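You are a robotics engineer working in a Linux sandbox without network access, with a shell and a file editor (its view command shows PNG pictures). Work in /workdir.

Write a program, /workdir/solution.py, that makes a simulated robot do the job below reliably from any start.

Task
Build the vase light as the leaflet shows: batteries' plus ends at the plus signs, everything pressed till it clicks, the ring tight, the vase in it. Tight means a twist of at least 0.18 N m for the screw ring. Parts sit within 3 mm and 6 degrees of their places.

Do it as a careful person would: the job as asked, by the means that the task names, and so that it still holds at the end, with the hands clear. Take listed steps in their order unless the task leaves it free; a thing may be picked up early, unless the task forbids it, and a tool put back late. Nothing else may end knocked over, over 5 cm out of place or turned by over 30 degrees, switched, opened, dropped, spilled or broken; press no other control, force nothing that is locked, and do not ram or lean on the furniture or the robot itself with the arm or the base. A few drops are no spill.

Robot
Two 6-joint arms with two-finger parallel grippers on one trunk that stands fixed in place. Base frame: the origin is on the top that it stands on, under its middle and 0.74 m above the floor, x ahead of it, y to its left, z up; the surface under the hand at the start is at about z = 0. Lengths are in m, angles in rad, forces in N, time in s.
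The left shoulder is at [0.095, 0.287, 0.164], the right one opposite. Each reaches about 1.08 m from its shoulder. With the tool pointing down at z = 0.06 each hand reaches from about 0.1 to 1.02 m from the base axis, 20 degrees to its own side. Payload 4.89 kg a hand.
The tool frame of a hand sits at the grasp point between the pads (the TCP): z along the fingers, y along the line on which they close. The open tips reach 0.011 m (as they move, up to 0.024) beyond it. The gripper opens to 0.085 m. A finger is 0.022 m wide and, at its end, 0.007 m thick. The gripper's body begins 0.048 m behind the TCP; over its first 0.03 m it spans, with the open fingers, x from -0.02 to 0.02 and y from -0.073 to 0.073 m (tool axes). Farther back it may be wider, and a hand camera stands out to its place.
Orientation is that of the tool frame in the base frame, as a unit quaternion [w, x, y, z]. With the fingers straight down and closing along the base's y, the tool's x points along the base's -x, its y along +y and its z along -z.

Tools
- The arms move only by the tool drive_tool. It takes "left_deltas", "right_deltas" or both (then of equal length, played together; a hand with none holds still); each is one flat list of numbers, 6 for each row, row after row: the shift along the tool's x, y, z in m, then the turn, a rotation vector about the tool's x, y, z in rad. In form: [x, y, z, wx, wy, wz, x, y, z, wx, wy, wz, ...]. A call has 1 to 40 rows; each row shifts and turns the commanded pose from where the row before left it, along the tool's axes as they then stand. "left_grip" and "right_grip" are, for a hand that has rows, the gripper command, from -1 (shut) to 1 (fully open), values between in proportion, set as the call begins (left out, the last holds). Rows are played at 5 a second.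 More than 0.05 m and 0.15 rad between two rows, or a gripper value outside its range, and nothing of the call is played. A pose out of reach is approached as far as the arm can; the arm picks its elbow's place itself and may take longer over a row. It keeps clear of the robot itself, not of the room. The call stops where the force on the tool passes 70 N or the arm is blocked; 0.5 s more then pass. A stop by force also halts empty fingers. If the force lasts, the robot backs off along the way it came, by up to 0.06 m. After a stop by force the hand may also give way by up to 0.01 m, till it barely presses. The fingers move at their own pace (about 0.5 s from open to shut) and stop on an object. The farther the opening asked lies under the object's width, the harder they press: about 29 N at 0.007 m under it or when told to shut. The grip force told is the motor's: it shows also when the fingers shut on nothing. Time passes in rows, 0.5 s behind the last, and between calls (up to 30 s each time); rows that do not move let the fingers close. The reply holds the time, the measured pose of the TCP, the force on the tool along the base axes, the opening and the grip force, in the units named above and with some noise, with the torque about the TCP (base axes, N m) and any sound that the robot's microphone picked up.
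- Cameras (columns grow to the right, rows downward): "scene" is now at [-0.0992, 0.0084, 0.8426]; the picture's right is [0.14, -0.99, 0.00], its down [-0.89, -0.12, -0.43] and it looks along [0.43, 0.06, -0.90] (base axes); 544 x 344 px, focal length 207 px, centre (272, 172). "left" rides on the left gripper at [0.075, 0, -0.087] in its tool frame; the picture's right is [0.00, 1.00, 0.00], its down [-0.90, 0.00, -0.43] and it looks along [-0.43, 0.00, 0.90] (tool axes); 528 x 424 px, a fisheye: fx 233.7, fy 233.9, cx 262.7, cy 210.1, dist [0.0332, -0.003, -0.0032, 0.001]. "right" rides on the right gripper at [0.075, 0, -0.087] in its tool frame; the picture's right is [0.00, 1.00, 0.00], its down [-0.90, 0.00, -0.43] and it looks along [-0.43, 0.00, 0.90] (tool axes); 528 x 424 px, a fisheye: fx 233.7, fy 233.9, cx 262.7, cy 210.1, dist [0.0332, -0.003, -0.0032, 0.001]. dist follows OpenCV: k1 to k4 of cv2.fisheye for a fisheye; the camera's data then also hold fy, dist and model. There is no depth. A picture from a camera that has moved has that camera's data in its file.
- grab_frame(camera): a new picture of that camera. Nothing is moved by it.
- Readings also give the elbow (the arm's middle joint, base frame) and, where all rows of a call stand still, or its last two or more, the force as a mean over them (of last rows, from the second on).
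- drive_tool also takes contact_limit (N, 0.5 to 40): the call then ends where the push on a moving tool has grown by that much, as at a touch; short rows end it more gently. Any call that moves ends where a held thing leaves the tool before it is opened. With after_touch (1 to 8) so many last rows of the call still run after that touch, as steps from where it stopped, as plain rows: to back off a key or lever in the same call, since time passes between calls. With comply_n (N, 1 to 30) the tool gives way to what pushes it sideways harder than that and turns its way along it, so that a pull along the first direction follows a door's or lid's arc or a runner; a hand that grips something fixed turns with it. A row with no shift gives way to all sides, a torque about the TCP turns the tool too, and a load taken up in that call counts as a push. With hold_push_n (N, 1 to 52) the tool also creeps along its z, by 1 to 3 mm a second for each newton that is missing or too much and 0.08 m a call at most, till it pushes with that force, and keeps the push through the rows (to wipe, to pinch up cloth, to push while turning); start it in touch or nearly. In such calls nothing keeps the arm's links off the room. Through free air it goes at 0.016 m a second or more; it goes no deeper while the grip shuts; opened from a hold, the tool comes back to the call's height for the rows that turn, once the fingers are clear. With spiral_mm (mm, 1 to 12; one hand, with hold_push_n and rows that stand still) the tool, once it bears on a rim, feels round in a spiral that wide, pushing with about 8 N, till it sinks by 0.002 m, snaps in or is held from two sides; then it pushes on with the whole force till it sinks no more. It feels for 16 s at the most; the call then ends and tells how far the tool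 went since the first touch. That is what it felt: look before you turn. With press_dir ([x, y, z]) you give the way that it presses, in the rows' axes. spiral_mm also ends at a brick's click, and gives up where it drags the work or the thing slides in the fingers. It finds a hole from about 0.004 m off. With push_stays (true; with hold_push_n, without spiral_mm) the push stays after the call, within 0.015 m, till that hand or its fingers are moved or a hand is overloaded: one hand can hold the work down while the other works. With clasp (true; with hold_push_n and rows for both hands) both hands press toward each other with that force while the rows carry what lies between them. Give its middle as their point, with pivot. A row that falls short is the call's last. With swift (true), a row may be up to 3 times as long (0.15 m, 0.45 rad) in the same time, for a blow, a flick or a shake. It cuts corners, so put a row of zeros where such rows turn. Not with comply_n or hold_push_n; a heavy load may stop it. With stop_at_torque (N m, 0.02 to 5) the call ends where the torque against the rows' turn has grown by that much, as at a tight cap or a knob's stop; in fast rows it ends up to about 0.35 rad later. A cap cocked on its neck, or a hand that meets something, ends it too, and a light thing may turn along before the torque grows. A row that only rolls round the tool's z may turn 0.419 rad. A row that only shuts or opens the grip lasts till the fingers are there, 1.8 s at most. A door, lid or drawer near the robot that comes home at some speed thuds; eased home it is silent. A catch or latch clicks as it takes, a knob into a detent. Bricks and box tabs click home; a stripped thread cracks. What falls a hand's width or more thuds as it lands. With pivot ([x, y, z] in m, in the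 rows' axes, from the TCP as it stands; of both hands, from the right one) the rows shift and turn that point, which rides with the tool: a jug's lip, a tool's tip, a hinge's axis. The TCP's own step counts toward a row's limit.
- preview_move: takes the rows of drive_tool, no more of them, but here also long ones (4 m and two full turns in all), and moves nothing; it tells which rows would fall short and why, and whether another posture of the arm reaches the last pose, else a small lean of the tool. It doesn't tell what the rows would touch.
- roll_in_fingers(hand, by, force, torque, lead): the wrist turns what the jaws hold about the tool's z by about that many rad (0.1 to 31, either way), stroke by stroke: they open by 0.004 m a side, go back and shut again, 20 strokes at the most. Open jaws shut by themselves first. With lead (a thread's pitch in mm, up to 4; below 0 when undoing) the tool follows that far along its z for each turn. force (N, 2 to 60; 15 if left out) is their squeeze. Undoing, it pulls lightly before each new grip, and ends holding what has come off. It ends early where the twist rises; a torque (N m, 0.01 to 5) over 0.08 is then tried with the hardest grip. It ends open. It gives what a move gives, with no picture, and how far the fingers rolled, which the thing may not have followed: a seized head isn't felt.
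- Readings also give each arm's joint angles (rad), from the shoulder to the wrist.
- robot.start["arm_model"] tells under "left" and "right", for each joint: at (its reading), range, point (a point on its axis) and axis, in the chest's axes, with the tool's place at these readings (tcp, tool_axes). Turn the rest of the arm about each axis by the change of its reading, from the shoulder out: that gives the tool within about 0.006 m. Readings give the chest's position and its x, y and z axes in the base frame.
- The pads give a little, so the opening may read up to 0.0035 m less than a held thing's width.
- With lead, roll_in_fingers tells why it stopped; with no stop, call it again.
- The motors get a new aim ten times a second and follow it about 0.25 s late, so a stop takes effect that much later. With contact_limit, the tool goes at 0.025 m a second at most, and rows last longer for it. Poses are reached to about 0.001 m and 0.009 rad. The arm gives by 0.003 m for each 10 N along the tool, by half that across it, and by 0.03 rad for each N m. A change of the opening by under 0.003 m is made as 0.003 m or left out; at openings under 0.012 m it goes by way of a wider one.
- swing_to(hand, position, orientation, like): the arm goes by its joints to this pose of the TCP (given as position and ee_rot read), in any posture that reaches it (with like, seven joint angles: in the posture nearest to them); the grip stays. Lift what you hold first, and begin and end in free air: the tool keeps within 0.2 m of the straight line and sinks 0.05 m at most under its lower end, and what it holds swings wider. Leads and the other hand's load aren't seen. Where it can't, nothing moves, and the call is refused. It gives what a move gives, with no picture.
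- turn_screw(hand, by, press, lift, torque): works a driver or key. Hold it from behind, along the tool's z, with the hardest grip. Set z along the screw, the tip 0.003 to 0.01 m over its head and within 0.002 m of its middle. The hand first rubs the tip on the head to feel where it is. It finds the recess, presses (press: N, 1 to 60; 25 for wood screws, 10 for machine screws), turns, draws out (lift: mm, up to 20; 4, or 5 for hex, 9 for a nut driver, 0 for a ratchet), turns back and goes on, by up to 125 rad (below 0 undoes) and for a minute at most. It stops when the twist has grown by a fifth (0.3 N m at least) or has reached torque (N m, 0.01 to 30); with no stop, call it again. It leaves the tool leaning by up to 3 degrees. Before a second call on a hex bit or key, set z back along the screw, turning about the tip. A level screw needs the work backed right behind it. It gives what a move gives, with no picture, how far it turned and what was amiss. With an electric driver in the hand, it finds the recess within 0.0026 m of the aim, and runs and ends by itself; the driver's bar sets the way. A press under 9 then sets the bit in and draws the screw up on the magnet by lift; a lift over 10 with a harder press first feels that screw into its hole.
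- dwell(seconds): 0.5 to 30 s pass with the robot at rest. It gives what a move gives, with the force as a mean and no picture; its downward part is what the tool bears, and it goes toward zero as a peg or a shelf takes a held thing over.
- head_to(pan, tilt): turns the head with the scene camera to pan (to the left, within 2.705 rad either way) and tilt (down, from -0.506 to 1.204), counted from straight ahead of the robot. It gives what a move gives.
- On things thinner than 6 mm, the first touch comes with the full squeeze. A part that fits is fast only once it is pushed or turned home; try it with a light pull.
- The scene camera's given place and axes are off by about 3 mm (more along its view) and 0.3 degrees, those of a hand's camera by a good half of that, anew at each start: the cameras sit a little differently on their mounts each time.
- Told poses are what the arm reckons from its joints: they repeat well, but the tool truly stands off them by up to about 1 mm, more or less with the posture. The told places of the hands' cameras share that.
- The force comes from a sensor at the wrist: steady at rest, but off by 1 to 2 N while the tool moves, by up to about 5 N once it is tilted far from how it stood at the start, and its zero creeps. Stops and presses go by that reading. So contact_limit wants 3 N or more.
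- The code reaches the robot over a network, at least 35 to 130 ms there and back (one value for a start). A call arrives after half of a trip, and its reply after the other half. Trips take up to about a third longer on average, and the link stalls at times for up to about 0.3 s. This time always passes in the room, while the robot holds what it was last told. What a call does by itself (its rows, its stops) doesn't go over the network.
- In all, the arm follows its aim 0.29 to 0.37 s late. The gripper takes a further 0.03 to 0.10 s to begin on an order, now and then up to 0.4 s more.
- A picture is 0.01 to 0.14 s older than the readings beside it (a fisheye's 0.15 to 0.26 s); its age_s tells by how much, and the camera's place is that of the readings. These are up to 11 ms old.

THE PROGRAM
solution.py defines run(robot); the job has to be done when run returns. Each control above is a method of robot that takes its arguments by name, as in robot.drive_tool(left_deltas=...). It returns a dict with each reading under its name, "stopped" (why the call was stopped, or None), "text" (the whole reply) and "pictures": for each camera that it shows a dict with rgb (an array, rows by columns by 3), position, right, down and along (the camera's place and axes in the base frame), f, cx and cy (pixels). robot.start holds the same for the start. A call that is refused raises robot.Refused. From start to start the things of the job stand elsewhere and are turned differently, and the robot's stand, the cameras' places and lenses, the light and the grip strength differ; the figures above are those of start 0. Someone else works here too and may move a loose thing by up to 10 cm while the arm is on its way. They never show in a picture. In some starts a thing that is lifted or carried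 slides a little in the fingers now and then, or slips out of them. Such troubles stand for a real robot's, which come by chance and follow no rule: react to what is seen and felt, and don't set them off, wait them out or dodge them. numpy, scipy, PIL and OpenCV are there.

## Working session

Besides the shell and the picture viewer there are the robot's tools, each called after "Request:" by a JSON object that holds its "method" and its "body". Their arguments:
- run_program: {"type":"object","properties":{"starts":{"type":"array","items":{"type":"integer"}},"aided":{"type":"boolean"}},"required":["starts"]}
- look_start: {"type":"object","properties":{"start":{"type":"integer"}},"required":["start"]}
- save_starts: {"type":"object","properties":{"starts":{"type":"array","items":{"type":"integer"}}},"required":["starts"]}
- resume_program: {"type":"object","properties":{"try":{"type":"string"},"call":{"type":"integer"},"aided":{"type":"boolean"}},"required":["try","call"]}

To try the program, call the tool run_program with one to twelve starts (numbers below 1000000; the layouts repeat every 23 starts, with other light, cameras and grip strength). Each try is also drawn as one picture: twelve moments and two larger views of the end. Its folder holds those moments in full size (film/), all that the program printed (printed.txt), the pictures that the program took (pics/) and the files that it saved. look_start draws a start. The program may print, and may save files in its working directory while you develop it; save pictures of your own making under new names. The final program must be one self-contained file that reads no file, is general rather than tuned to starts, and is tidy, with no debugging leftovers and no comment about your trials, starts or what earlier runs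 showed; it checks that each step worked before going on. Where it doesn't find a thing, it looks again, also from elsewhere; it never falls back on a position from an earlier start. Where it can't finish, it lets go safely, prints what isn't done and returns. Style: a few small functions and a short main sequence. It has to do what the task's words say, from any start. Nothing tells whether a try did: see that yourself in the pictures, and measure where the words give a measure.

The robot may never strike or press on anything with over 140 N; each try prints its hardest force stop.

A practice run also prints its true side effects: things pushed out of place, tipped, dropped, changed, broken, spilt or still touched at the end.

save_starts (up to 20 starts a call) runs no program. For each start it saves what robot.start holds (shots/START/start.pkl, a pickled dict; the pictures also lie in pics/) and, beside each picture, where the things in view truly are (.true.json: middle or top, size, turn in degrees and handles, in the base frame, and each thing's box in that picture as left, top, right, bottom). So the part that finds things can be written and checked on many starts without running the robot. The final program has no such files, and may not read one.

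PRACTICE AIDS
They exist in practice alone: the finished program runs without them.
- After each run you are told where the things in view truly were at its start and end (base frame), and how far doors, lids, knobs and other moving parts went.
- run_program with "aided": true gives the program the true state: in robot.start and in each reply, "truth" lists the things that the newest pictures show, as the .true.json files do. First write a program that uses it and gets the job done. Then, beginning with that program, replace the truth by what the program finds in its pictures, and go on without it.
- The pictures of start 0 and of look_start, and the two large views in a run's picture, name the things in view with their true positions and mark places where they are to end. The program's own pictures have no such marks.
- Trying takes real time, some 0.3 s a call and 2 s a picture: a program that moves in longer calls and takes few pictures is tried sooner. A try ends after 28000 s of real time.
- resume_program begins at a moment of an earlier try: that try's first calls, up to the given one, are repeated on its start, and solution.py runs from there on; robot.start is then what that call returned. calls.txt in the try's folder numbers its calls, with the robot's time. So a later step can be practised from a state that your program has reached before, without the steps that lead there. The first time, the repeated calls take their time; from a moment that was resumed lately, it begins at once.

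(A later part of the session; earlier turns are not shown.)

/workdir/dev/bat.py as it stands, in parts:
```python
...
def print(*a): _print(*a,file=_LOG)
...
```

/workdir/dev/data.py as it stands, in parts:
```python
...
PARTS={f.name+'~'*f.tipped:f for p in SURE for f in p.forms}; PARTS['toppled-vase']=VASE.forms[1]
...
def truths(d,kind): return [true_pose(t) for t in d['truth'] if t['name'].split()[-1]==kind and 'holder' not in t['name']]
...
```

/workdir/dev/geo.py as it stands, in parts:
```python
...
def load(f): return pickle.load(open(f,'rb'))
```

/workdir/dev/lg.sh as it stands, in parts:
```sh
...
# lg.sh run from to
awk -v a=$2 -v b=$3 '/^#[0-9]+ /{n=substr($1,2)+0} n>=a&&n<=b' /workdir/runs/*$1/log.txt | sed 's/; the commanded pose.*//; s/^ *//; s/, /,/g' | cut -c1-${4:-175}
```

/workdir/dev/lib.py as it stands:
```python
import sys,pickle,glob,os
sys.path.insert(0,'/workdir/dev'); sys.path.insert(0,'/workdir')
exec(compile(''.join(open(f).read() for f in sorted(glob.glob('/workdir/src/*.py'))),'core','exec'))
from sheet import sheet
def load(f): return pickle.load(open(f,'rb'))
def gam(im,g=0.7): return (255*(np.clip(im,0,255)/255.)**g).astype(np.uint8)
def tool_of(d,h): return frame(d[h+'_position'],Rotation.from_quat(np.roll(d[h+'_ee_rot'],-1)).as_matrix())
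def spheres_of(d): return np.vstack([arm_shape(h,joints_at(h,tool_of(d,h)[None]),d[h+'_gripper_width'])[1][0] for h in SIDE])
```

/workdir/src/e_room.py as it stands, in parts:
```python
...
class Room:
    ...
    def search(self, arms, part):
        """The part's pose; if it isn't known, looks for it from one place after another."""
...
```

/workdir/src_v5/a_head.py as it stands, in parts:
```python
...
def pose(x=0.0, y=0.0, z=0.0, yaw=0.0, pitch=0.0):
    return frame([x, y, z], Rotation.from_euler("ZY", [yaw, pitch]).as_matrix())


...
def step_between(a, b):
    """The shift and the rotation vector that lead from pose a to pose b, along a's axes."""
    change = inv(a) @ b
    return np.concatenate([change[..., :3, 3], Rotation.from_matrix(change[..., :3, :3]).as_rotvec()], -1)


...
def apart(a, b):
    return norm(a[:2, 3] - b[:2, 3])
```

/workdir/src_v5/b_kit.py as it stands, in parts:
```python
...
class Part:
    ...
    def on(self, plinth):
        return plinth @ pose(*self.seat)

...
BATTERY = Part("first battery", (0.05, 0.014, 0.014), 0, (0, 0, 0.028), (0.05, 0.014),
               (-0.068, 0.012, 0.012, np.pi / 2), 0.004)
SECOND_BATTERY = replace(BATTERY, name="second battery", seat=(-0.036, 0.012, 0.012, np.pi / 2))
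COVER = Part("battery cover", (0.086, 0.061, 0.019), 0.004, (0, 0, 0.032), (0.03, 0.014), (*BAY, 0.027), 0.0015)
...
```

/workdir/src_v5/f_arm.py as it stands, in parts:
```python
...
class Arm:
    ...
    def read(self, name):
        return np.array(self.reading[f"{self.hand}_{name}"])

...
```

```bash
cd /workdir; for r in 048_start324 048_start325; do n=$(grep -n "it is not home" runs/$r/log.txt | head -1 | cut -d: -f1); sed -n "$((n-32)),$((n+62))p" runs/$r/log.txt | sed 's/; the commanded pose.*//; s/^ *//; s/, /,/g' | cut -c1-190; echo ======; break; done
```

```text
#36 t70 r move<home_in<come_over n5 [0.1729,0.2114,0.0819] F [0.3,-0.1,0.7] w 0.0268 0.1
#37 pic right second battery ['home_in','come_over','take']
seen cov(1.1 -0.5 -179.7d) bat(-0.1 0.2 0.2d)
#38 t71 r move<home_in<come_over n4 [0.2139,0.2172,0.0816] F [-0.7,0.1,0.0] w 0.0268 0.2
#39 t73 r move<settle<grasp n3 [0.2135,0.217,0.0705] F [0.0,0.4,0.2] w 0.0268 0.1
#40 t74 r move<settle<grasp n3 [0.2134,0.2163,0.0705] F [0.2,0.2,0.6] w 0.0268 0.0
#41 t75 r move<settle<grasp n3 [0.2143,0.2159,0.0704] F [-0.1,0.0,0.4] w 0.0268 0.1
#42 t79 r feel<lower<grasp n12 [0.2143,0.2162,0.0375] F [0.2,0.0,0.3] w 0.0268 0.1
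#43 t80 r grasp<take<fetch n1 [0.2142,0.2162,0.0374] F [0.0,-0.1,0.5] w 0.014 35.9
#44 t82 r move<lift<fetch n6 [0.2146,0.2159,0.1873] F [0.1,0.2,0.2] w 0.014 36.0
#45 t85 r travel<home_in<over_seat n13 [0.2044,-0.0326,0.1908] F [0.3,0.2,0.7] w 0.014 36.0
#46 pic right plinth ['home_in','over_seat','seat']
in hand battery [-0.6  0.1 22.8] tilt 12 size [0.014,0.05,0.014] [0.16,0.177]
seen pli(0.5 -0.2 -0.5d) vas(1.1 -0.3)
#47 t87 r move<home_in<over_seat n5 [0.2042,-0.0319,0.0855] F [0.4,-0.1,0.2] w 0.014 35.4
#48 pic right plinth ['home_in','over_seat','seat']
in hand battery [-0.8 -0.1 22.5] tilt 12 size [0.014,0.05,0.014] [0.055,0.072]
seen pli(0.6 -0.5 -0.4d)
#49 t89 r move<home_in<over_seat n3 [0.2164,-0.0693,0.0855] F [-0.1,0.3,-0.2] w 0.014 35.4
#50 t90 r move<settle<seat n3 [0.2161,-0.0703,0.0751] F [0.3,-0.3,0.2] w 0.014 35.6
#51 t91 r move<settle<seat n3 [0.218,-0.0707,0.0751] F [0.0,-0.1,0.0] w 0.014 36.0
#52 t93 r move<settle<seat n3 [0.2169,-0.0703,0.075] F [-0.1,0.0,-0.1] w 0.014 35.3
#53 t95 r feel<seat n21 [0.217,-0.0696,0.0593] F [0.3,-0.2,1.1] w 0.014 35.6 stopped in row 11 (right hand): the force on the tool changed by as much as was asked
second battery touch [ 1.2  0.1 19.3] True
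#54 t100 r feel<seat n27 [0.2172,-0.0697,0.0463] F [0.1,-0.1,1.6] w 0.014 36.0 stopped in row 19 (right hand): the force on the tool changed by as much as was asked
second battery pressed [1.  0.3 6.3] False
#55 pic right plinth ['seat']
in hand battery [ 0.3  0.2 19.3] tilt 25 size [0.014,0.05,0.014] [0.01,0.045]
in hand battery [  1.7 -32.   27.2] tilt 12 size [0.014,0.05,0.014] [0.011,0.027]
seen pli(0.6 0.0 -0.6d)
#56 t101 r release<finish<seat n1 [0.2172,-0.0697,0.0463] F [0.3,0.1,0.9] w 0.0196 0.0
#57 t103 r move<release<finish n6 [0.2175,-0.0702,0.1963] F [0.0,0.2,0.1] w 0.0196 0.1
second battery: it is not home
#58 t105 r rise<back_off n3 [0.2173,-0.0703,0.2001] F [0.0,0.1,0.5] w 0.0196 0.0
#59 t106 r travel<home_in<over_seat n3 [0.2044,-0.0325,0.1998] F [0.6,0.0,0.6] w 0.0 29.5
#60 pic right plinth ['home_in','over_seat','press_home']
seen pli(0.4 0.2 -0.4d) vas(1.0 0.1) bat(0.3 -0.1 6.1d)
#61 t108 r move<home_in<over_seat n5 [0.2045,-0.0329,0.0953] F [0.1,-0.2,0.8] w 0.0 29.2
#62 pic right plinth ['home_in','over_seat','press_home']
seen pli(0.7 -0.3 -0.3d) bat(-0.6 -0.0 5.9d)
#63 t110 r move<home_in<over_seat n3 [0.2163,-0.0696,0.0954] F [-0.2,0.2,0.7] w 0.0 28.7
#64 t111 r move<settle<press_home n3 [0.2163,-0.0699,0.0629] F [0.3,-0.6,4.3] w 0.0 25.3
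#65 t113 r move<settle<press_home n3 [0.217,-0.07,0.0626] F [-0.5,-0.1,4.1] w 0.0 25.8
#66 t114 r move<settle<press_home n3 [0.2179,-0.0713,0.0623] F [-0.2,0.0,3.0] w 0.0 25.6
#67 t117 r feel<press_home n23 [0.2186,-0.0713,0.0624] F [0.3,-0.8,3.1] w 0.0 25.6 stopped in row 12 (right hand): the force on the tool changed by as much as was asked
second battery fingertips:  12.4 False
#68 t119 r move<press_home n6 [0.2167,-0.0699,0.1992] F [0.2,0.4,0.2] w 0.0 29.1
second battery: it is not home
#69 t120 r travel<home_in<come_over n3 [0.2035,-0.0318,0.1974] F [0.1,0.1,0.5] w 0.0268 0.1
#70 pic right second battery ['home_in','come_over','take']
seen pli(0.3 -0.6 -0.4d) vas(1.1 -0.4) bat(-0.3 -0.1 5.4d)
#71 t122 r move<home_in<come_over n5 [0.2041,-0.0312,0.0935] F [-0.1,0.2,1.1] w 0.0268 0.1
#72 pic right second battery ['home_in','come_over','take']
seen pli(0.5 -0.4 -0.3d) bat(1.5 -0.1 6.0d)
#73 t124 r move<home_in<come_over n4 [0.2171,-0.0707,0.0942] F [0.1,0.2,0.5] w 0.0268 0.0
#74 t126 r grasp<take<fetch n1 [0.2171,-0.0706,0.0941] F [-0.2,0.2,0.2] w 0.02 0.0
#75 t127 r move<settle<grasp n3 [0.2168,-0.0714,0.0834] F [0.6,0.0,0.6] w 0.02 0.0
#76 t128 r move<settle<grasp n3 [0.2176,-0.0716,0.0831] F [0.3,0.0,0.1] w 0.02 0.1
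#77 t130 r move<settle<grasp n3 [0.2176,-0.0716,0.0831] F [0.3,-0.1,0.3] w 0.02 0.1
#78 t133 r feel<lower<grasp n12 [0.218,-0.0715,0.0502] F [-0.1,-0.2,0.6] w 0.02 0.1
#79 t134 r grasp<take<fetch n1 [0.218,-0.0715,0.0501] F [0.0,-0.1,0.5] w 0.014 35.5
#80 t136 r lift<fetch n4 [0.2178,-0.0716,0.0581] F [0.0,0.4,0.1] w 0.014 35.6
#81 t138 r move<lift<fetch n6 [0.2182,-0.0729,0.1998] F [0.1,-0.3,0.2] w 0.014 35.9
#82 t142 r travel<set_down<fetch n15 [0.2897,-0.2136,0.1777] F [0.0,0.2,0.6] w 0.014 36.2
#83 t143 r move<set_down<fetch n5 [0.2888,-0.2139,0.0614] F [-0.2,-0.3,0.5] w 0.014 35.6
#84 t146 r feel<lower<set_down n16 [0.2888,-0.2139,0.0366] F [-0.1,-0.4,-0.1] w 0.014 35.7 stopped in row 11 (right hand): the force on the tool changed by as much as was asked
#85 t147 r feel<lower<set_down n7 [0.2889,-0.2137,0.0339] F [0.3,-0.2,-0.1] w 0.014 35.6 stopped in row 3 (right hand): the force on the tool changed by as much as was asked
#86 t148 r release<set_down<fetch n1 [0.2889,-0.2137,0.034] F [0.0,-0.1,0.2] w 0.02 0.1
#87 t150 r move<release<set_down n6 [0.2887,-0.214,0.1843] F [-0.3,-0.1,0.3] w 0.02 0.1
#88 t152 r travel<home_in<come_over n3 [0.3268,-0.2,0.1781] F [-0.3,-0.1,0.3] w 0.0268 0.0
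#89 pic right second battery ['home_in','come_over','take']
seen pli(0.0 -0.1 -0.6d) rin(-0.4 -0.4) puc(-0.5 -0.6) bat(-0.3 0.0 0.4d) cap(0.9 0.4)
#90 t154 r move<home_in<come_over n5 [0.3288,-0.199,0.0736] F [-0.5,0.8,0.7] w 0.0268 0.1
#91 pic right second battery ['home_in','come_over','take']
seen rin(-0.1 -1.0) puc(-0.7 -0.9) bat(-0.2 -0.3 0.1d)
#92 t156 r move<home_in<come_over n4 [0.2908,-0.2113,0.0736] F [0.1,0.2,0.4] w 0.0268 0.0
#93 t157 r move<settle<grasp n3 [0.2907,-0.2113,0.0626] F [-0.4,0.1,0.8] w 0.0268 0.1
#94 t158 r move<settle<grasp n3 [0.2907,-0.2124,0.0628] F [-0.2,0.1,0.9] w 0.0268 0.0
#95 t160 r move<settle<grasp n3 [0.2918,-0.2126,0.0628] F [-0.2,0.0,0.8] w 0.0268 0.1
#96 t163 r feel<lower<grasp n12 [0.2915,-0.2131,0.0289] F [-0.2,0.0,0.5] w 0.0268 0.1
#97 t164 r grasp<take<fetch n1 [0.2915,-0.2131,0.029] F [-0.1,-0.3,0.7] w 0.014 36.0
#98 t166 r move<lift<fetch n6 [0.291,-0.2126,0.1784] F [-0.3,0.2,0.1] w 0.014 36.0
#99 t170 r travel<home_in<over_seat n15 [0.2045,-0.0318,0.1914] F [0.2,-0.3,0.4] w 0.014 35.3
#100 pic right plinth ['home_in','over_seat','seat']
in hand battery [ 0.4 -0.4 22.4] tilt 11 size [0.014,0.05,0.014] [0.161,0.178]
seen pli(0.3 -0.4 -0.4d) vas(1.1 -0.3)
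#101 t172 r move<home_in<over_seat n5 [0.2037,-0.032,0.0861] F [0.0,0.5,0.6] w 0.014 35.6
#102 pic right plinth ['home_in','over_seat','seat']
in hand battery [ 0.2 -0.3 22.1] tilt 11 size [0.014,0.05,0.014] [0.056,0.073]
seen pli(0.6 -0.4 -0.4d)
#103 t174 r move<home_in<over_seat n4 [0.2163,-0.0696,0.0863] F [0.0,0.2,0.0] w 0.014 36.1
#104 t175 r move<settle<seat n3 [0.2165,-0.0691,0.0757] F [-0.1,0.3,0.7] w 0.014 36.0
#105 t176 r move<settle<seat n3 [0.2172,-0.0711,0.0751] F [-0.1,0.1,0.3] w 0.014 36.0
#106 t181 r feel<seat n21 [0.2174,-0.0711,0.045] F [1.0,0.6,-1.4] w 0.014 35.8 stopped in row 19 (right hand): the force on the tool changed by as much as was asked
second battery touch [-0.4  0.   5. ] True
======
```

```bash
cd /workdir; grep -h "battery touch" runs/0[2-4]*/log.txt | tr -d '[]' | awk '{z=$6; b=(z>8)?"high":"ok"; n[$1" "b]++} END{for(k in n)print k,n[k]}'; grep -H "battery touch" runs/0[2-4]*/log.txt | tr -d '[]' | awk '$(NF-1)>8' | sed 's#runs/##; s#/log.txt##' | tail -40; r=048_start325; n=$(grep -n "it is not home" runs/$r/log.txt | head -1 | cut -d: -f1); sed -n "$((n-26)),$((n+2))p" runs/$r/log.txt | sed 's/; the commanded pose.*//; s/^ *//; s/, /,/g' | cut -c1-190
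```

```text
second high 7
first high 2
second ok 77
first ok 91
021_start232:second battery touch  0.5  0.4 16.5 True
022_start231:first battery touch -0.4  0.1 16.6 True
023_start232:second battery touch  0.5 -0.1 17.8 True
025_start239:second battery touch  0.5 -0.1 17.8 True
026_start258:second battery touch -0.1 -0.1 17.3 True
032_start231:second battery touch  0.2 -0.4 16.4 True
048_start324:second battery touch  1.2  0.1 19.3 True
048_start325:first battery touch  0.4  0.1 18.1 True
048_start325:second battery touch  0.1 -0.2 18.8 True
#38 t67 l move<settle<grasp n3 [0.5812,0.5474,0.0703] F [-0.6,0.6,0.5] w 0.0273 0.1
#39 t68 l move<settle<grasp n3 [0.5815,0.5465,0.0701] F [-0.7,0.4,0.6] w 0.0273 0.0
#40 t72 l feel<lower<grasp n12 [0.5822,0.5465,0.0369] F [0.0,-0.3,0.5] w 0.0273 0.0
#41 t73 l grasp<take<fetch n1 [0.5822,0.5465,0.0368] F [0.3,0.3,0.5] w 0.014 22.6
#42 t74 l move<lift<fetch n6 [0.5821,0.5465,0.1872] F [-0.3,0.5,-0.5] w 0.014 22.2
#43 t78 l travel<home_in<over_seat n16 [0.5453,0.3827,0.1905] F [-0.1,0.7,0.0] w 0.014 22.3
#44 pic left plinth ['home_in','over_seat','seat']
in hand battery [-1.4  0.2 21.5] tilt 12 size [0.014,0.05,0.014] [0.161,0.177]
seen pli(0.4 -0.6 -0.2d) kno(2.1 1.4) cov(-1.7 -3.0 180.0d)
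#45 t80 l move<home_in<over_seat n5 [0.5465,0.3802,0.0857] F [-0.2,0.4,0.4] w 0.014 23.0
#46 pic left plinth ['home_in','over_seat','seat']
in hand battery [-2.3 -0.2 21.7] tilt 12 size [0.014,0.05,0.014] [0.055,0.072]
seen pli(0.9 -0.3 -0.1d)
#47 t82 l move<home_in<over_seat n4 [0.5226,0.3479,0.0853] F [0.3,0.6,0.2] w 0.014 22.3
#48 t84 l move<settle<seat n3 [0.5225,0.3477,0.0751] F [-0.1,0.2,0.2] w 0.014 23.0
#49 t86 l feel<seat n21 [0.5224,0.348,0.0588] F [-0.3,0.1,0.9] w 0.014 22.5 stopped in row 10 (left hand): the force on the tool changed by as much as was asked
second battery touch [ 0.1 -0.2 18.8] True
#50 t91 l feel<seat n26 [0.5231,0.3478,0.0456] F [0.2,-0.1,0.6] w 0.014 23.2 stopped in row 20 (left hand): the force on the tool changed by as much as was asked
second battery pressed [0.3 0.5 5.6] False
#51 pic left plinth ['seat']
in hand battery [-1.5 -0.1 18.6] tilt 25 size [0.014,0.05,0.014] [0.01,0.045]
in hand battery [ -0.  -32.1  26.5] tilt 12 size [0.014,0.05,0.014] [0.011,0.027]
slid by 4.4 
seen pli(0.4 0.5 -0.5d)
#52 t92 l release<finish<seat n1 [0.5229,0.3478,0.0456] F [-0.2,0.0,0.5] w 0.02 0.2
#53 t94 l move<release<finish n6 [0.5225,0.3482,0.1954] F [-0.4,-0.2,-0.2] w 0.02 0.2
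second battery: it is not home
#54 t96 l rise<back_off n3 [0.5228,0.3484,0.1995] F [-0.5,0.6,0.4] w 0.02 0.0
#55 t97 l travel<home_in<over_seat n3 [0.5458,0.3794,0.2002] F [-0.1,0.1,-0.1] w 0.0 18.0
```

```bash
cd /workdir; cat dev/hook.py; cat dev/data.py | head -40
```

```text
# ---- practice only: a log of all calls and the pictures with their truth
import pickle as _pk, sys as _sys, time as _time
_LOG=open('log.txt','w',buffering=1); _print=print
def print(*a):
    _print(*a,file=_LOG); s=' '.join(map(str,a))
    if (': ' in s and not s.startswith(('#',' '))) or s.startswith(('slid','NO CL','cpu','not seen')): _print(s[:120])
def _true(t):
    k=t['name'].split()[-1]; yaw=np.radians(t['yaw'])+(np.pi/2 if k=='battery' else 0)
    return pose(*t['centre'][:2],t['centre'][2]-0.007 if k=='battery' else max(0,t['foot_top_z'][0]),yaw)
_notice0=Room.notice
def _notice(self,picture,wanted=None):
    before=dict(self.places); seen=_notice0(self,picture,wanted); out=[]
    for p in seen+[p for p in self.places if p not in before]:
        ts=[_true(t) for t in self.robot.truth if t['name'].split()[-1]==p.kind]; P=self.places[p]; s=p.kind[:3]+['','~','^'][int(p.tipped)]
        if p not in before: s+='+NEW'+str(P[:3,3].round(3))
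        elif apart(P,before[p])>.012: s+='+MOVED'+str(P[:3,3].round(3))
        if ts:
            e=step_between(min(ts,key=lambda t:apart(t,P)),P); s+='(%.1f %.1f%s)'%(e[0]*1000,e[1]*1000,'' if p.is_round else ' %.1fd'%np.degrees(e[5]))+('!WRONG' if norm(e[:2])>.012 else '')
        out.append(s)
    print('      seen',*out)
    if wanted and wanted not in seen: print('not seen',wanted.name)
    return seen
Room.notice=_notice
_form0=find_form
def find_form(picture,part,guess):
    r=_form0(picture,part,guess); t=[t for t in _SPY[0].truth if t['name'].split()[-1]==part.kind]
    print(f"form: {part.kind} {part.tipped}->{r[2].tipped} {r[0]:.2f} yaw {np.degrees(step_between(guess[0],r[1])[5]):.0f} z{r[1][2,3]*1000:.0f}",*[f"true {x['tilt']} off {norm(r[1][:2,3]-x['centre'][:2])*1000:.0f}" for x in t]); return r
_SPY=[]
_look0=Arm.look
def _look(self):
    h=self.held; p=_look0(self)
    if self.load and norm(h-self.held)>1e-4: print('      slid by',round((self.held[2,3]-h[2,3])*1000,1),round((self.held[1,3]-h[1,3])*1000) or '')
    return p
Arm.look=_look
class _Spy:
    def __init__(s,r): _SPY.append(s); s._r=r; s.start=r.start; s.Refused=r.Refused; s.truth=r.start.get('truth') or []; s.n=0; s.last={k:v for k,v in r.start.items() if k!='pictures'}; s.seen={}
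    def __getattr__(s,name):
        def call(**kw):
            f=_sys._getframe(1); who=[]; room=None; part=None
            while f and len(who)<12:
                who.append(f.f_code.co_name); o=f.f_locals.get('self')
                if isinstance(o,Room): room=o
                if isinstance(o,Arm): room=o.room
                if part is None and isinstance(f.f_locals.get('part'),Part): part=f.f_locals['part'].name
                f=f.f_back
            who=[w for w in who if w not in('_follow','works','is_there','<genexpr>','drive','follow','run_route','look','_look','locate','_core_run','run','fit','fit_once','<module>','_run_code','_run_module_as_main')][:3]
            r=getattr(s._r,name)(**kw); s.n+=1
            if name=='grab_frame':
                s.truth=r.get('truth') or []; c=kw['camera']
                _pk.dump(dict(pic=r['pictures'][c],truth=s.truth,pose=s.last,who=who,part=part,camera=c,n=s.n,
                    arms={a.hand:dict(aim=a.aim,opening=a.opening,load=a.load and a.load.name+'~'*int(a.load.tipped),held=a.held,mount=a.mount) for a in room.arms},table=room.table,leaflet=room.leaflet,
                    places={p.name+'~'*p.tipped:v for p,v in room.places.items()},last_seen={p.name:v for p,v in room.last_seen.items()},fitted=[p.name for p in room.fitted]),open(f'p{s.n:03d}.pkl','wb'))
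                print(f'#{s.n} pic {c} {part} {who}')
                for t in s.truth:
                    k=t['name']; cur=(t['centre'],t['yaw'],t['tilt'])
                    if k!='battery' and k in s.seen and k.split()[-1] in [p.kind for p in STEPS+[PLINTH]] and (norm(np.subtract(cur[0],s.seen[k][0]))>0.0025 or abs(cur[2]-s.seen[k][2])>20) and not any(a.load and a.load.kind==k.split()[-1] for a in room.arms): print('      moved',k,s.seen[k],'->',cur)
                    s.seen[k]=cur
                    for a in room.arms:
                        if a.load and a.load.kind==k.split()[-1] and norm(np.subtract(t['centre'],a.tool[:3,3]))<0.08:
                            print('      in hand',k,(transformed(inv(a.tool),np.array([t['centre']]))[0]*1000).round(1),'tilt',t['tilt'],'size',t['size'],t['foot_top_z'])
            else:
                s.last={k:v for k,v in r.items() if k!='pictures'}; h='left' if 'left_deltas' in kw else 'right'
                ex=[l for l in r['text'].split('\n') if not l.startswith(('t:','left_','right_','chest','head','left joints','right joints'))]
                print(f"#{s.n} t{r['t']:.0f} {h[0]} {'<'.join(who)} n{len(kw.get(h+'_deltas',[]))//6}",r[h+'_position'],'F',r[h+'_contact_force'],'w',r[h+'_gripper_width'],r[h+'_grasp_force'],*[e[:150] for e in ex])
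            return r
        return call
_core_run=run
def run(robot):
    t=_time.process_time(); _core_run(_Spy(robot)); print('cpu',round(_time.process_time()-t,1))
from lib import *
np.set_printoptions(precision=2,suppress=True,linewidth=170)
INDEX=load('/workdir/dev/index.pkl')
PARTS={f.name+'~'*f.tipped:f for p in SURE for f in p.forms}; PARTS['toppled-vase']=VASE.forms[1]
def true_pose(t):
    k=t['name'].split()[-1]; yaw=np.radians(t['yaw'])+(np.pi/2 if k=='battery' else 0)
    return pose(*t['centre'][:2],t['centre'][2]-0.007 if k=='battery' else max(0,t['foot_top_z'][0]),yaw)
def truths(d,kind): return [true_pose(t) for t in d['truth'] if t['name'].split()[-1]==kind and 'holder' not in t['name']]
def finger_screens(tool,width):
    return [transformed(tool,slab(0.025,0.15,0,-0.05,0.024,at=(0,s*(width/2+0.0745)))) for s in (-1,1)]+[transformed(tool,slab(0.044,0.2,0,-0.06,-0.047))]
def screens_of(d):
    out=[]
    for h,a in d['arms'].items():
        T=tool_of(d['pose'],h); S=arm_shape(h,joints_at(h,T[None]),a['opening'],PARTS.get(a['load']))[1][0]
        if h==d['camera']: S=S[:HAND.start]; out+=finger_screens(T,d['pose'][h+'_gripper_width'])
        out+=[s[:3]+BALL*(s[3]+.004) for s in S]
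    return out
NOMINAL=frame([.075,0,-.0866],Rotation.from_matrix(np.array([[0,1,0],[-.9026,0,-.4305],[-.4305,0,.9026]]).T).as_matrix())
def pic_of(d,mount=None): return Picture(d['pic'],told_camera(d['pic']) if d['camera']=='scene' else tool_of(d['pose'],d['camera'])@(NOMINAL if mount is None else mount),screens_of(d))
def crop(P,solids,size=70,scale=3,extra=None):
    c=P.pixels(np.vstack(solids)).mean(0); o=c-size/2
    M=np.array([[scale,0,-o[0]*scale],[0,scale,-o[1]*scale]])
    im=cv2.warpAffine(gam(P.shot['rgb'],.75)[:,:,::-1],M,(int(size*scale),)*2,flags=cv2.INTER_CUBIC)
    if extra!='plain':
      for r in P.match_edges([solids],pose(),2):
        q=(P.pixels(r[None,:3])[0]-o)*scale; cv2.circle(im,tuple(np.int32(q.round())),1,(0,0,255) if r[7]>2 else (255,0,255),-1)
    return im

def bary(V,Q):
    """each Q as a blend of two of the vertices V"""
    W=np.zeros((len(Q),len(V)))
    for k,q in enumerate(Q):
        D=V-q; n=norm(D,axis=1); i=n.argmin()
        if n[i]<1e-7: W[k,i]=1; continue
        c=D@D[i]/n/n[i]+n*1e-4; j=c.argmin()
        if c[j]>-0.999:
            U=D/n[:,None]; C=U@U.T; i,j=np.unravel_index(C.argmin(),C.shape)
        W[k,i]=n[j]/(n[i]+n[j]); W[k,j]=n[i]/(n[i]+n[j])
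    return W
MOUNTS=load('/workdir/dev/fm_hull.pkl')
```

```bash
cd /workdir/dev; export OMP_NUM_THREADS=1 OPENBLAS_NUM_THREADS=1; cat > /tmp/t.py <<'EOF'
import sys,re; sys.path.insert(0,'/workdir/dev')
from data import *
rows=[]
for run in sorted(glob.glob('/workdir/runs/0[2-4]*')):
    if not os.path.exists(run+'/log.txt'): continue
    L=open(run+'/log.txt').read().split('\n'); last=None; grabs=[]
    for i,l in enumerate(L):
        m=re.match(r'#(\d+) pic',l)
        if m: last=int(m[1])
        if 'battery touch' in l:
            v=[float(x) for x in re.findall(r'-?\d+\.\d*',l)]
            try: d=load(f'{run}/p{last:03d}.pkl')
            except Exception: continue
            h=d['camera']; T=tool_of(d['pose'],h); a=d['arms'][h]
            if a['held'] is None or not a['load']: continue
            est=T@a['held']; tb=min(truths(d,'battery'),key=lambda t:apart(t,est)); e1=step_between(est,tb)
            tp=truths(d,'plinth')[0]; part=PARTS[a['load']]
            m=re.search(r'pli\((\S+) (\S+) (\S+)d',' '.join(L[i-9:i][::-1]))
            if not m: continue
            ep=tp@pose(float(m[1])/1000,float(m[2])/1000,yaw=np.radians(float(m[3])))
            e2=step_between(part.on(tp),part.on(ep))
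            sgn=np.sign(a['held'][0,0])
            rows.append((run[-12:],h[0],part.name[:3],sgn,e1[0]*1000,e2[0]*1000,-v[0]*sgn,e1[1]*1000,e2[1]*1000,v[2]))
R=np.array([r[3:] for r in rows]); tot=R[:,1]+R[:,2]+R[:,3]
print(len(R)); 
for s in (-1,1):
    k=R[:,0]==s; print(s,k.sum(),'inhand',R[k,1].mean().round(2),R[k,1].std().round(2),'plinth',R[k,2].mean().round(2),R[k,2].std().round(2),'arm',R[k,3].mean().round(2),R[k,3].std().round(2),'tot',tot[k].mean().round(2),tot[k].std().round(2))
for j in np.argsort(tot): 
    if abs(tot[j])>1.5 or R[j,-1]>8: print(rows[j][:3],R[j].round(1),tot[j].round(1))
print(d['truth'][0])
EOF
python3 /tmp/t.py
```

```text
177
-1 107 inhand -0.37 0.57 plinth 0.28 0.55 arm 0.13 0.31 tot 0.04 0.56
1 70 inhand -0.19 0.68 plinth -0.32 0.62 arm 0.11 0.38 tot -0.4 0.77
('048_start325', 'l', 'sec') [ 1.  -2.3 -0.2 -0.1  0.2 -0.9 18.8] -2.6
('048_start324', 'r', 'sec') [ 1.  -0.7 -0.2 -1.2  0.2 -0.7 19.3] -2.2
('021_start232', 'r', 'sec') [ 1.  -0.  -1.6 -0.5 -1.1  1.1 16.5] -2.1
('025_start239', 'l', 'sec') [ 1.   0.3 -1.6 -0.5  0.1 -0.6 17.8] -1.8
('048_start325', 'l', 'fir') [ 1.  -1.5  0.4 -0.4  0.1  0.2 18.1] -1.5
('026_start258', 'r', 'sec') [-1.  -1.5  0.2 -0.1 -0.   0.7 17.3] -1.4
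('032_start231', 'l', 'sec') [ 1.  -0.2 -0.9 -0.2  0.5  0.7 16.4] -1.3
('023_start232', 'r', 'sec') [ 1.   0.1 -0.8 -0.5 -0.3  0.7 17.8] -1.1
('022_start231', 'l', 'fir') [ 1.  -0.3 -0.4  0.4  0.1 -0.5 16.6] -0.4
('028_start306', 'r', 'fir') [ 1.   1.1  0.2  0.2 -1.3  1.1  2.6] 1.5
('048_start330', 'r', 'fir') [ 1.   0.4  1.1  0.5 -0.  -0.3  5.8] 1.9
{'name': 'walnut plinth', 'centre': [0.356, 0.338, 0.021], 'size': [0.2, 0.11, 0.042], 'yaw': -117.0, 'tilt': 0, 'foot_top_z': [0.0, 0.042]}
```

```bash
cd /workdir; sed -i 's/(-0.068, 0.012, 0.012, np.pi \/ 2)/(-0.068, 0.0126, 0.012, np.pi \/ 2)/; s/seat=(-0.036, 0.012, 0.012/seat=(-0.036, 0.0126, 0.012/' src/b_kit.py; grep -n "0.0126" src/b_kit.py; for r in 048_start328 048_start331; do n=$(grep -n "DROP" runs/$r/log.txt | head -1 | cut -d: -f1); sed -n "$((n)),$((n+75))p" runs/$r/log.txt | sed 's/; the commanded pose.*//; s/^ *//; s/, /,/g' | grep -v "move<home_in\|settle<" | cut -c1-170; echo ======; done
```

```text
61:               (-0.068, 0.0126, 0.012, np.pi / 2), 0.004)
62:SECOND_BATTERY = replace(BATTERY, name="second battery", seat=(-0.036, 0.0126, 0.012, np.pi / 2))
DROP:  battery cover [0.27 0.61 0.21]
#123 t230 l travel<set_down<fetch n5 [0.3314,0.5145,0.2326] F [0.8,-0.3,-0.4] w 0.0419 0.0
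#124 t232 l travel<set_down<fetch n1 [0.3313,0.5146,0.2325] F [0.9,-0.4,-0.1] w 0.0 21.2
battery cover: the battery cover is not in the fingers
#125 t233 l travel<look_at<search n5 [0.367,0.5341,0.2979] F [0.3,-0.4,0.0] w 0.0851 0.0
#126 pic left battery cover ['look_at','search']
moved battery cover ([0.112,0.628,0.01],14.0,0) -> ([0.267,0.595,0.017],-47.0,15)
seen kno(0.3 -0.4) pli(-0.2 0.9 0.2d) puc(-0.6 -0.3) cov^+NEW[0.268 0.595 0.   ](0.4 1.0 0.6d)
battery cover: the battery cover has fallen over
#127 t238 l travel<home_in<come_over n16 [0.2406,0.6237,0.1775] F [0.8,-0.2,0.5] w 0.0739 0.1
#128 pic left battery cover ['home_in','come_over','turn_up']
seen kno(-0.5 0.6) cov^(-0.4 3.5 0.1d)
#130 pic left battery cover ['home_in','come_over','turn_up']
form: cover 2->2 0.57 yaw -0 z0 true 15 off 4
#132 t244 l move<turn_up n5 [0.2703,0.5977,0.1765] F [0.4,-0.3,-0.1] w 0.0739 0.1
#133 t247 l travel<turn_up n13 [0.1853,0.6887,0.1209] F [-0.5,1.1,1.1] w 0.0739 0.0
#136 t252 l feel<lower<grasp n12 [0.2579,0.6125,0.0291] F [-0.8,1.0,2.8] w 0.0744 0.6 stopped in row 11 (left hand): the force on the tool changed by as much as was asked
#137 t254 l feel<lower<grasp n3 [0.2583,0.6118,0.0289] F [-1.3,0.4,3.4] w 0.0744 0.3 stopped in row 3 (left hand): the force on the tool changed by as much as was asked
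#138 t256 l grasp<turn_up n1 [0.2573,0.6142,0.0333] F [0.3,5.4,20.2] w 0.04 26.8
battery cover: the battery cover is not in the fingers
#139 t258 l back_off n1 [0.2571,0.6143,0.0337] F [-0.9,1.2,1.0] w 0.0488 0.1
#140 t260 l rise<back_off n7 [0.2586,0.6113,0.1984] F [-0.9,0.9,0.7] w 0.0488 0.0
#141 t263 l travel<look_at<search n11 [0.2579,0.6547,0.2988] F [0.1,-0.4,-0.4] w 0.0851 0.0
#142 pic left battery cover ['look_at','search']
moved battery cover ([0.267,0.595,0.017],-47.0,15) -> ([0.264,0.59,0.017],-48.0,16)
seen kno(0.2 1.0) cov^+NEW[0.266 0.592 0.   ](0.2 3.0 0.4d)
battery cover: the battery cover has fallen over
#143 t265 l travel<home_in<come_over n8 [0.2392,0.6213,0.1779] F [0.7,-0.2,0.0] w 0.0744 0.1
#144 pic left battery cover ['home_in','come_over','turn_up']
seen kno(0.1 0.7) cov^(0.0 2.2 1.9d)
#145 t267 l travel<home_in<come_over n4 [0.2433,0.6152,0.1753] F [-0.2,0.3,0.1] w 0.0744 0.0
#146 pic left battery cover ['home_in','come_over','turn_up']
seen kno(0.3 0.6) pli(-0.5 1.2 0.5d) cov^(0.5 3.1 1.6d)
#148 pic left battery cover ['home_in','come_over','turn_up']
form: cover 2->0 0.68 yaw -2 z0 true 16 off 3
#150 t273 l travel<home_in<come_over n4 [0.2406,0.6216,0.1811] F [0.2,-0.5,-0.3] w 0.0272 0.1
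#151 pic left battery cover ['home_in','come_over','take']
seen cov(0.2 2.7 0.3d)
#153 pic left battery cover ['home_in','come_over','take']
form: cover 0->0 0.61 yaw -1 z0 true 16 off 3
#156 t281 l feel<lower<grasp n12 [0.2667,0.5928,0.0409] F [0.8,0.0,1.9] w 0.0275 0.1 stopped in row 11 (left hand): the force on the tool changed by as much as was asked
#157 t282 l feel<lower<grasp n3 [0.2665,0.5925,0.0408] F [0.1,-0.3,1.4] w 0.0272 0.1 stopped in row 2 (left hand): the force on the tool changed by as much as was asked
battery cover: the fingers don't get down beside the battery cover
#158 t284 l rise<back_off n6 [0.2663,0.5917,0.1992] F [0.4,-0.5,-0.2] w 0.0272 0.0
#159 t288 l travel<home_in<come_over n15 [0.2961,0.6186,0.1818] F [0.2,-0.6,-0.2] w 0.0432 0.1
#160 pic left battery cover ['home_in','come_over','take']
seen kno(0.6 -0.2) cov(2.5 2.9 -0.3d) pli(-11.5 1.5 0.8d)
#162 pic left battery cover ['home_in','come_over','take']
form: cover 0->2 0.68 yaw 1 z0 true 16 off 3
battery cover: the battery cover has fallen over
#164 t294 l rise<back_off n3 [0.2967,0.6192,0.1997] F [0.3,-0.3,-0.5] w 0.0432 0.1
#165 t298 l travel<home_in<come_over n15 [0.2878,0.5669,0.1755] F [0.7,-0.3,-0.3] w 0.0744 0.0
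#166 pic left battery cover ['home_in','come_over','turn_up']
seen kno(0.6 -0.2) cov^(0.7 3.0 -0.8d)
#167 t300 l travel<home_in<come_over n6 [0.2697,0.5874,0.1837] F [0.0,0.3,-0.2] w 0.0744 0.0
#168 pic left battery cover ['home_in','come_over','turn_up']
seen cov^(0.4 2.8 -2.2d)
#170 pic left battery cover ['home_in','come_over','turn_up']
form: cover 2->0 0.72 yaw -178 z0 true 16 off 4
#172 t308 l travel<home_in<come_over n15 [0.2962,0.6174,0.182] F [0.2,-0.6,0.2] w 0.0432 0.0
#173 pic left battery cover ['home_in','come_over','take']
seen kno(-0.1 -0.4) pli(-1.2 0.1 0.3d) cov(1.8 3.1 -0.5d)
#174 t310 l travel<home_in<come_over n3 [0.2962,0.6174,0.182] F [0.1,-0.5,0.2] w 0.0432 0.0
======
DROP:  battery cover [0.36 0.45 0.21]
#70 t124 l travel<home_in<over_seat n5 [0.3562,0.3833,0.2222] F [-0.4,0.2,-0.6] w 0.026 0.1 heard: thud
#71 t125 l travel<home_in<over_seat n1 [0.3562,0.3834,0.2222] F [-0.2,0.6,-0.2] w 0.0 19.0
battery cover: the battery cover is not in the fingers
#72 t127 l travel<look_at<search n5 [0.3968,0.384,0.2998] F [-0.7,0.2,-0.7] w 0.0853 0.0
#73 pic left battery cover ['look_at','search']
moved battery cover ([0.291,0.622,0.01],-86.0,0) -> ([0.371,0.446,0.044],-179.0,15)
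seen kno(-0.3 -2.3) cap(0.6 -0.8) pli(-0.5 1.4 0.3d) cov+NEW[0.369 0.446 0.028](1.8 0.2 -2.7d)
#74 t130 l travel<home_in<come_over n5 [0.4092,0.4451,0.2092] F [-0.4,0.0,-0.4] w 0.0268 0.1
#75 pic left battery cover ['home_in','come_over','take']
seen kno(-1.4 -2.3) pli(-0.1 1.1 0.2d) cov(1.5 0.3 -1.0d)
#77 pic left battery cover ['home_in','come_over','take']
form: cover 0->0 0.59 yaw 5 z21 true 15 off 4
#80 t138 l feel<lower<grasp n12 [0.3708,0.4422,0.068] F [-0.2,-0.2,0.8] w 0.0268 0.1 stopped in row 9 (left hand): the force on the tool changed by as much as was asked
#81 t139 l feel<lower<grasp n5 [0.371,0.4422,0.068] F [0.3,0.1,1.3] w 0.0268 0.4 stopped in row 3 (left hand): the force on the tool changed by as much as was asked
battery cover: the fingers don't get down beside the battery cover
#82 t141 l rise<back_off n6 [0.3699,0.4426,0.1999] F [-0.8,-0.2,-0.6] w 0.0268 0.1
#83 t144 l travel<home_in<come_over n15 [0.3738,0.4022,0.2032] F [-0.4,0.6,-0.3] w 0.0429 0.0
#84 pic left battery cover ['home_in','come_over','take']
seen kno(-1.3 -1.8) pli(-0.0 0.9 0.3d) cov(4.2 1.5 -0.1d)
#86 pic left battery cover ['home_in','come_over','take']
form: cover 0->0 0.70 yaw 0 z29 true 15 off 5
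#89 t153 l feel<lower<grasp n12 [0.3689,0.4459,0.0696] F [-0.2,0.6,1.6] w 0.0429 0.0 stopped in row 12 (left hand): the force on the tool changed by as much as was asked
#90 t154 l feel<lower<grasp n3 [0.369,0.446,0.0694] F [0.1,0.6,1.5] w 0.0429 0.1 stopped in row 3 (left hand): the force on the tool changed by as much as was asked
#91 t155 l grasp<take<fetch n1 [0.3687,0.445,0.071] F [-0.5,0.2,-0.3] w 0.0429 0.0
#92 t157 l grasp<take<fetch n1 [0.3706,0.4464,0.0766] F [1.2,1.0,12.9] w 0.0 13.8
battery cover: the battery cover is not in the fingers
#93 t158 l rise<back_off n6 [0.3689,0.4459,0.1444] F [-0.7,-0.3,-0.6] w 0.0 14.6 stopped in row 3 (left hand): the held thing left the tool
#94 t160 l travel<look_at<search n6 [0.3907,0.4116,0.3002] F [-0.4,0.1,-0.3] w 0.0853 0.2
#95 pic left battery cover ['look_at','search']
moved battery cover ([0.373,0.447,0.044],-179.0,15) -> ([0.383,0.451,0.041],-180.0,15)
seen kno(-1.8 -2.2) puc(-0.7 0.1) pli(-0.1 1.5 0.3d) cov+NEW[0.38  0.449 0.027](2.7 1.6 0.9d)
#96 t164 l travel<home_in<come_over n11 [0.4202,0.4505,0.2086] F [-0.4,0.4,-0.1] w 0.0273 0.2
#97 pic left battery cover ['home_in','come_over','take']
seen kno(-1.1 -2.2) pli(-0.2 0.8 0.2d) cov(1.2 1.9 0.8d)
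#99 pic left battery cover ['home_in','come_over','take']
form: cover 0->0 0.61 yaw 2 z18 true 15 off 4
#103 t173 l feel<lower<grasp n12 [0.3823,0.4472,0.0651] F [0.2,0.8,0.3] w 0.0273 0.0 stopped in row 9 (left hand): the force on the tool changed by as much as was asked
#104 t174 l feel<lower<grasp n6 [0.3822,0.4472,0.0653] F [0.2,0.8,0.8] w 0.0273 0.1 stopped in row 3 (left hand): the force on the tool changed by as much as was asked
battery cover: the fingers don't get down beside the battery cover
#105 t176 l rise<back_off n6 [0.3817,0.4466,0.1993] F [-0.4,-0.1,-0.4] w 0.0273 0.0
#106 t180 l travel<home_in<come_over n15 [0.3829,0.4076,0.1997] F [-0.4,0.5,-0.5] w 0.0432 0.1
#107 pic left battery cover ['home_in','come_over','take']
seen kno(-1.2 -2.1) pli(0.1 1.0 0.3d) cov(4.5 1.2 0.8d)
#109 pic left battery cover ['home_in','come_over','take']
form: cover 0->0 0.69 yaw -0 z26 true 15 off 5
#114 t191 l feel<lower<grasp n12 [0.3806,0.4501,0.0667] F [0.4,0.9,1.5] w 0.0432 0.0 stopped in row 11 (left hand): the force on the tool changed by as much as was asked
#115 t193 l feel<lower<grasp n3 [0.3804,0.4504,0.0667] F [0.0,0.6,1.7] w 0.0437 0.7 stopped in row 3 (left hand): the force on the tool changed by as much as was asked
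#116 t194 l grasp<take<fetch n1 [0.3802,0.4501,0.0678] F [-0.4,0.1,-0.2] w 0.0432 0.1
#117 t195 l grasp<take<fetch n1 [0.3805,0.4499,0.0722] F [-1.3,-0.3,10.8] w 0.0 14.2
battery cover: the battery cover is not in the fingers
#118 t196 l rise<back_off n6 [0.38,0.4503,0.1353] F [-0.4,0.3,-0.3] w 0.0 19.8 stopped in row 3 (left hand): the held thing left the tool
#119 t198 l travel<look_at<search n6 [0.3806,0.4096,0.2993] F [-0.5,0.4,0.0] w 0.0853 0.0
#120 pic left battery cover ['look_at','search']
moved battery cover ([0.385,0.451,0.041],-180.0,15) -> ([0.414,0.461,0.027],-172.0,26)
seen kno(-1.7 -1.7) cap(-0.7 -1.6) pli(0.7 1.1 0.2d)
#121 t200 l travel<look_at<search n3 [0.3806,0.4096,0.2993] F [-0.5,-0.2,-0.3] w 0.0853 0.1
#122 pic left battery cover ['look_at','search']
seen kno(-1.7 -1.6) cap(-1.2 -1.7) pli(0.7 0.9 0.2d) cov^+NEW[0.405 0.458 0.   ](9.3 1.4 2.4d)
battery cover: the battery cover has fallen over
#123 t205 l travel<home_in<come_over n16 [0.4524,0.4668,0.1791] F [-1.0,0.0,-0.1] w 0.0744 0.1
======
```

```bash
cd /workdir/dev; export OMP_NUM_THREADS=1 OPENBLAS_NUM_THREADS=1; python3 pv.py 048_start328 126 130 162 048_start331 73 77 122; cat /workdir/runs/048_start331/calls.txt | head -0; python3 - <<'EOF'
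from data import *
for f in ['048_start328/p130','048_start331/p077','048_start331/p122']:
    d=load(f'/workdir/runs/{f}.pkl'); print([t for t in d['truth'] if 'cover' in t['name']])
EOF
```

```text
126 ['kno v1.00 s0.68 l0.91', 'puc v0.72 s0.88 l0.88', 'pli v0.90 s0.65 l0.76'] ['knob', 'puck', 'plinth']
130 ['cov v1.00 s0.56 l0.92'] ['cover']
162 ['cov v1.00 s0.33 l0.82'] []
73 ['kno v1.00 s0.72 l0.96', 'pli v1.00 s0.56 l0.74', 'vas v0.16 s0.06 l0.67', 'puc v0.43 s0.41 l0.70', 'cap v1.00 s0.91 l0.91'] ['knob', 'plinth', 'cap']
77 ['kno v0.56 s0.53 l0.90', 'pli v0.90 s0.52 l0.59', 'cov v1.00 s0.59 l0.91'] ['plinth', 'cover', 'knob']
122 ['kno v1.00 s0.68 l0.90', 'pli v1.00 s0.56 l0.69', 'puc v0.18 s0.24 l0.72', 'cap v1.00 s0.65 l0.78'] ['knob', 'plinth', 'cap']
[{'name': 'battery cover', 'centre': [0.267, 0.595, 0.017], 'size': [0.086, 0.061, 0.019], 'yaw': -47.0, 'tilt': 15, 'foot_top_z': [-0.001, 0.035]}]
[{'name': 'battery cover', 'centre': [0.371, 0.446, 0.044], 'size': [0.086, 0.061, 0.019], 'yaw': -179.0, 'tilt': 15, 'foot_top_z': [0.022, 0.067]}]
[{'name': 'battery cover', 'centre': [0.414, 0.461, 0.027], 'size': [0.086, 0.061, 0.019], 'yaw': -172.0, 'tilt': 26, 'foot_top_z': [-0.003, 0.057]}]
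```

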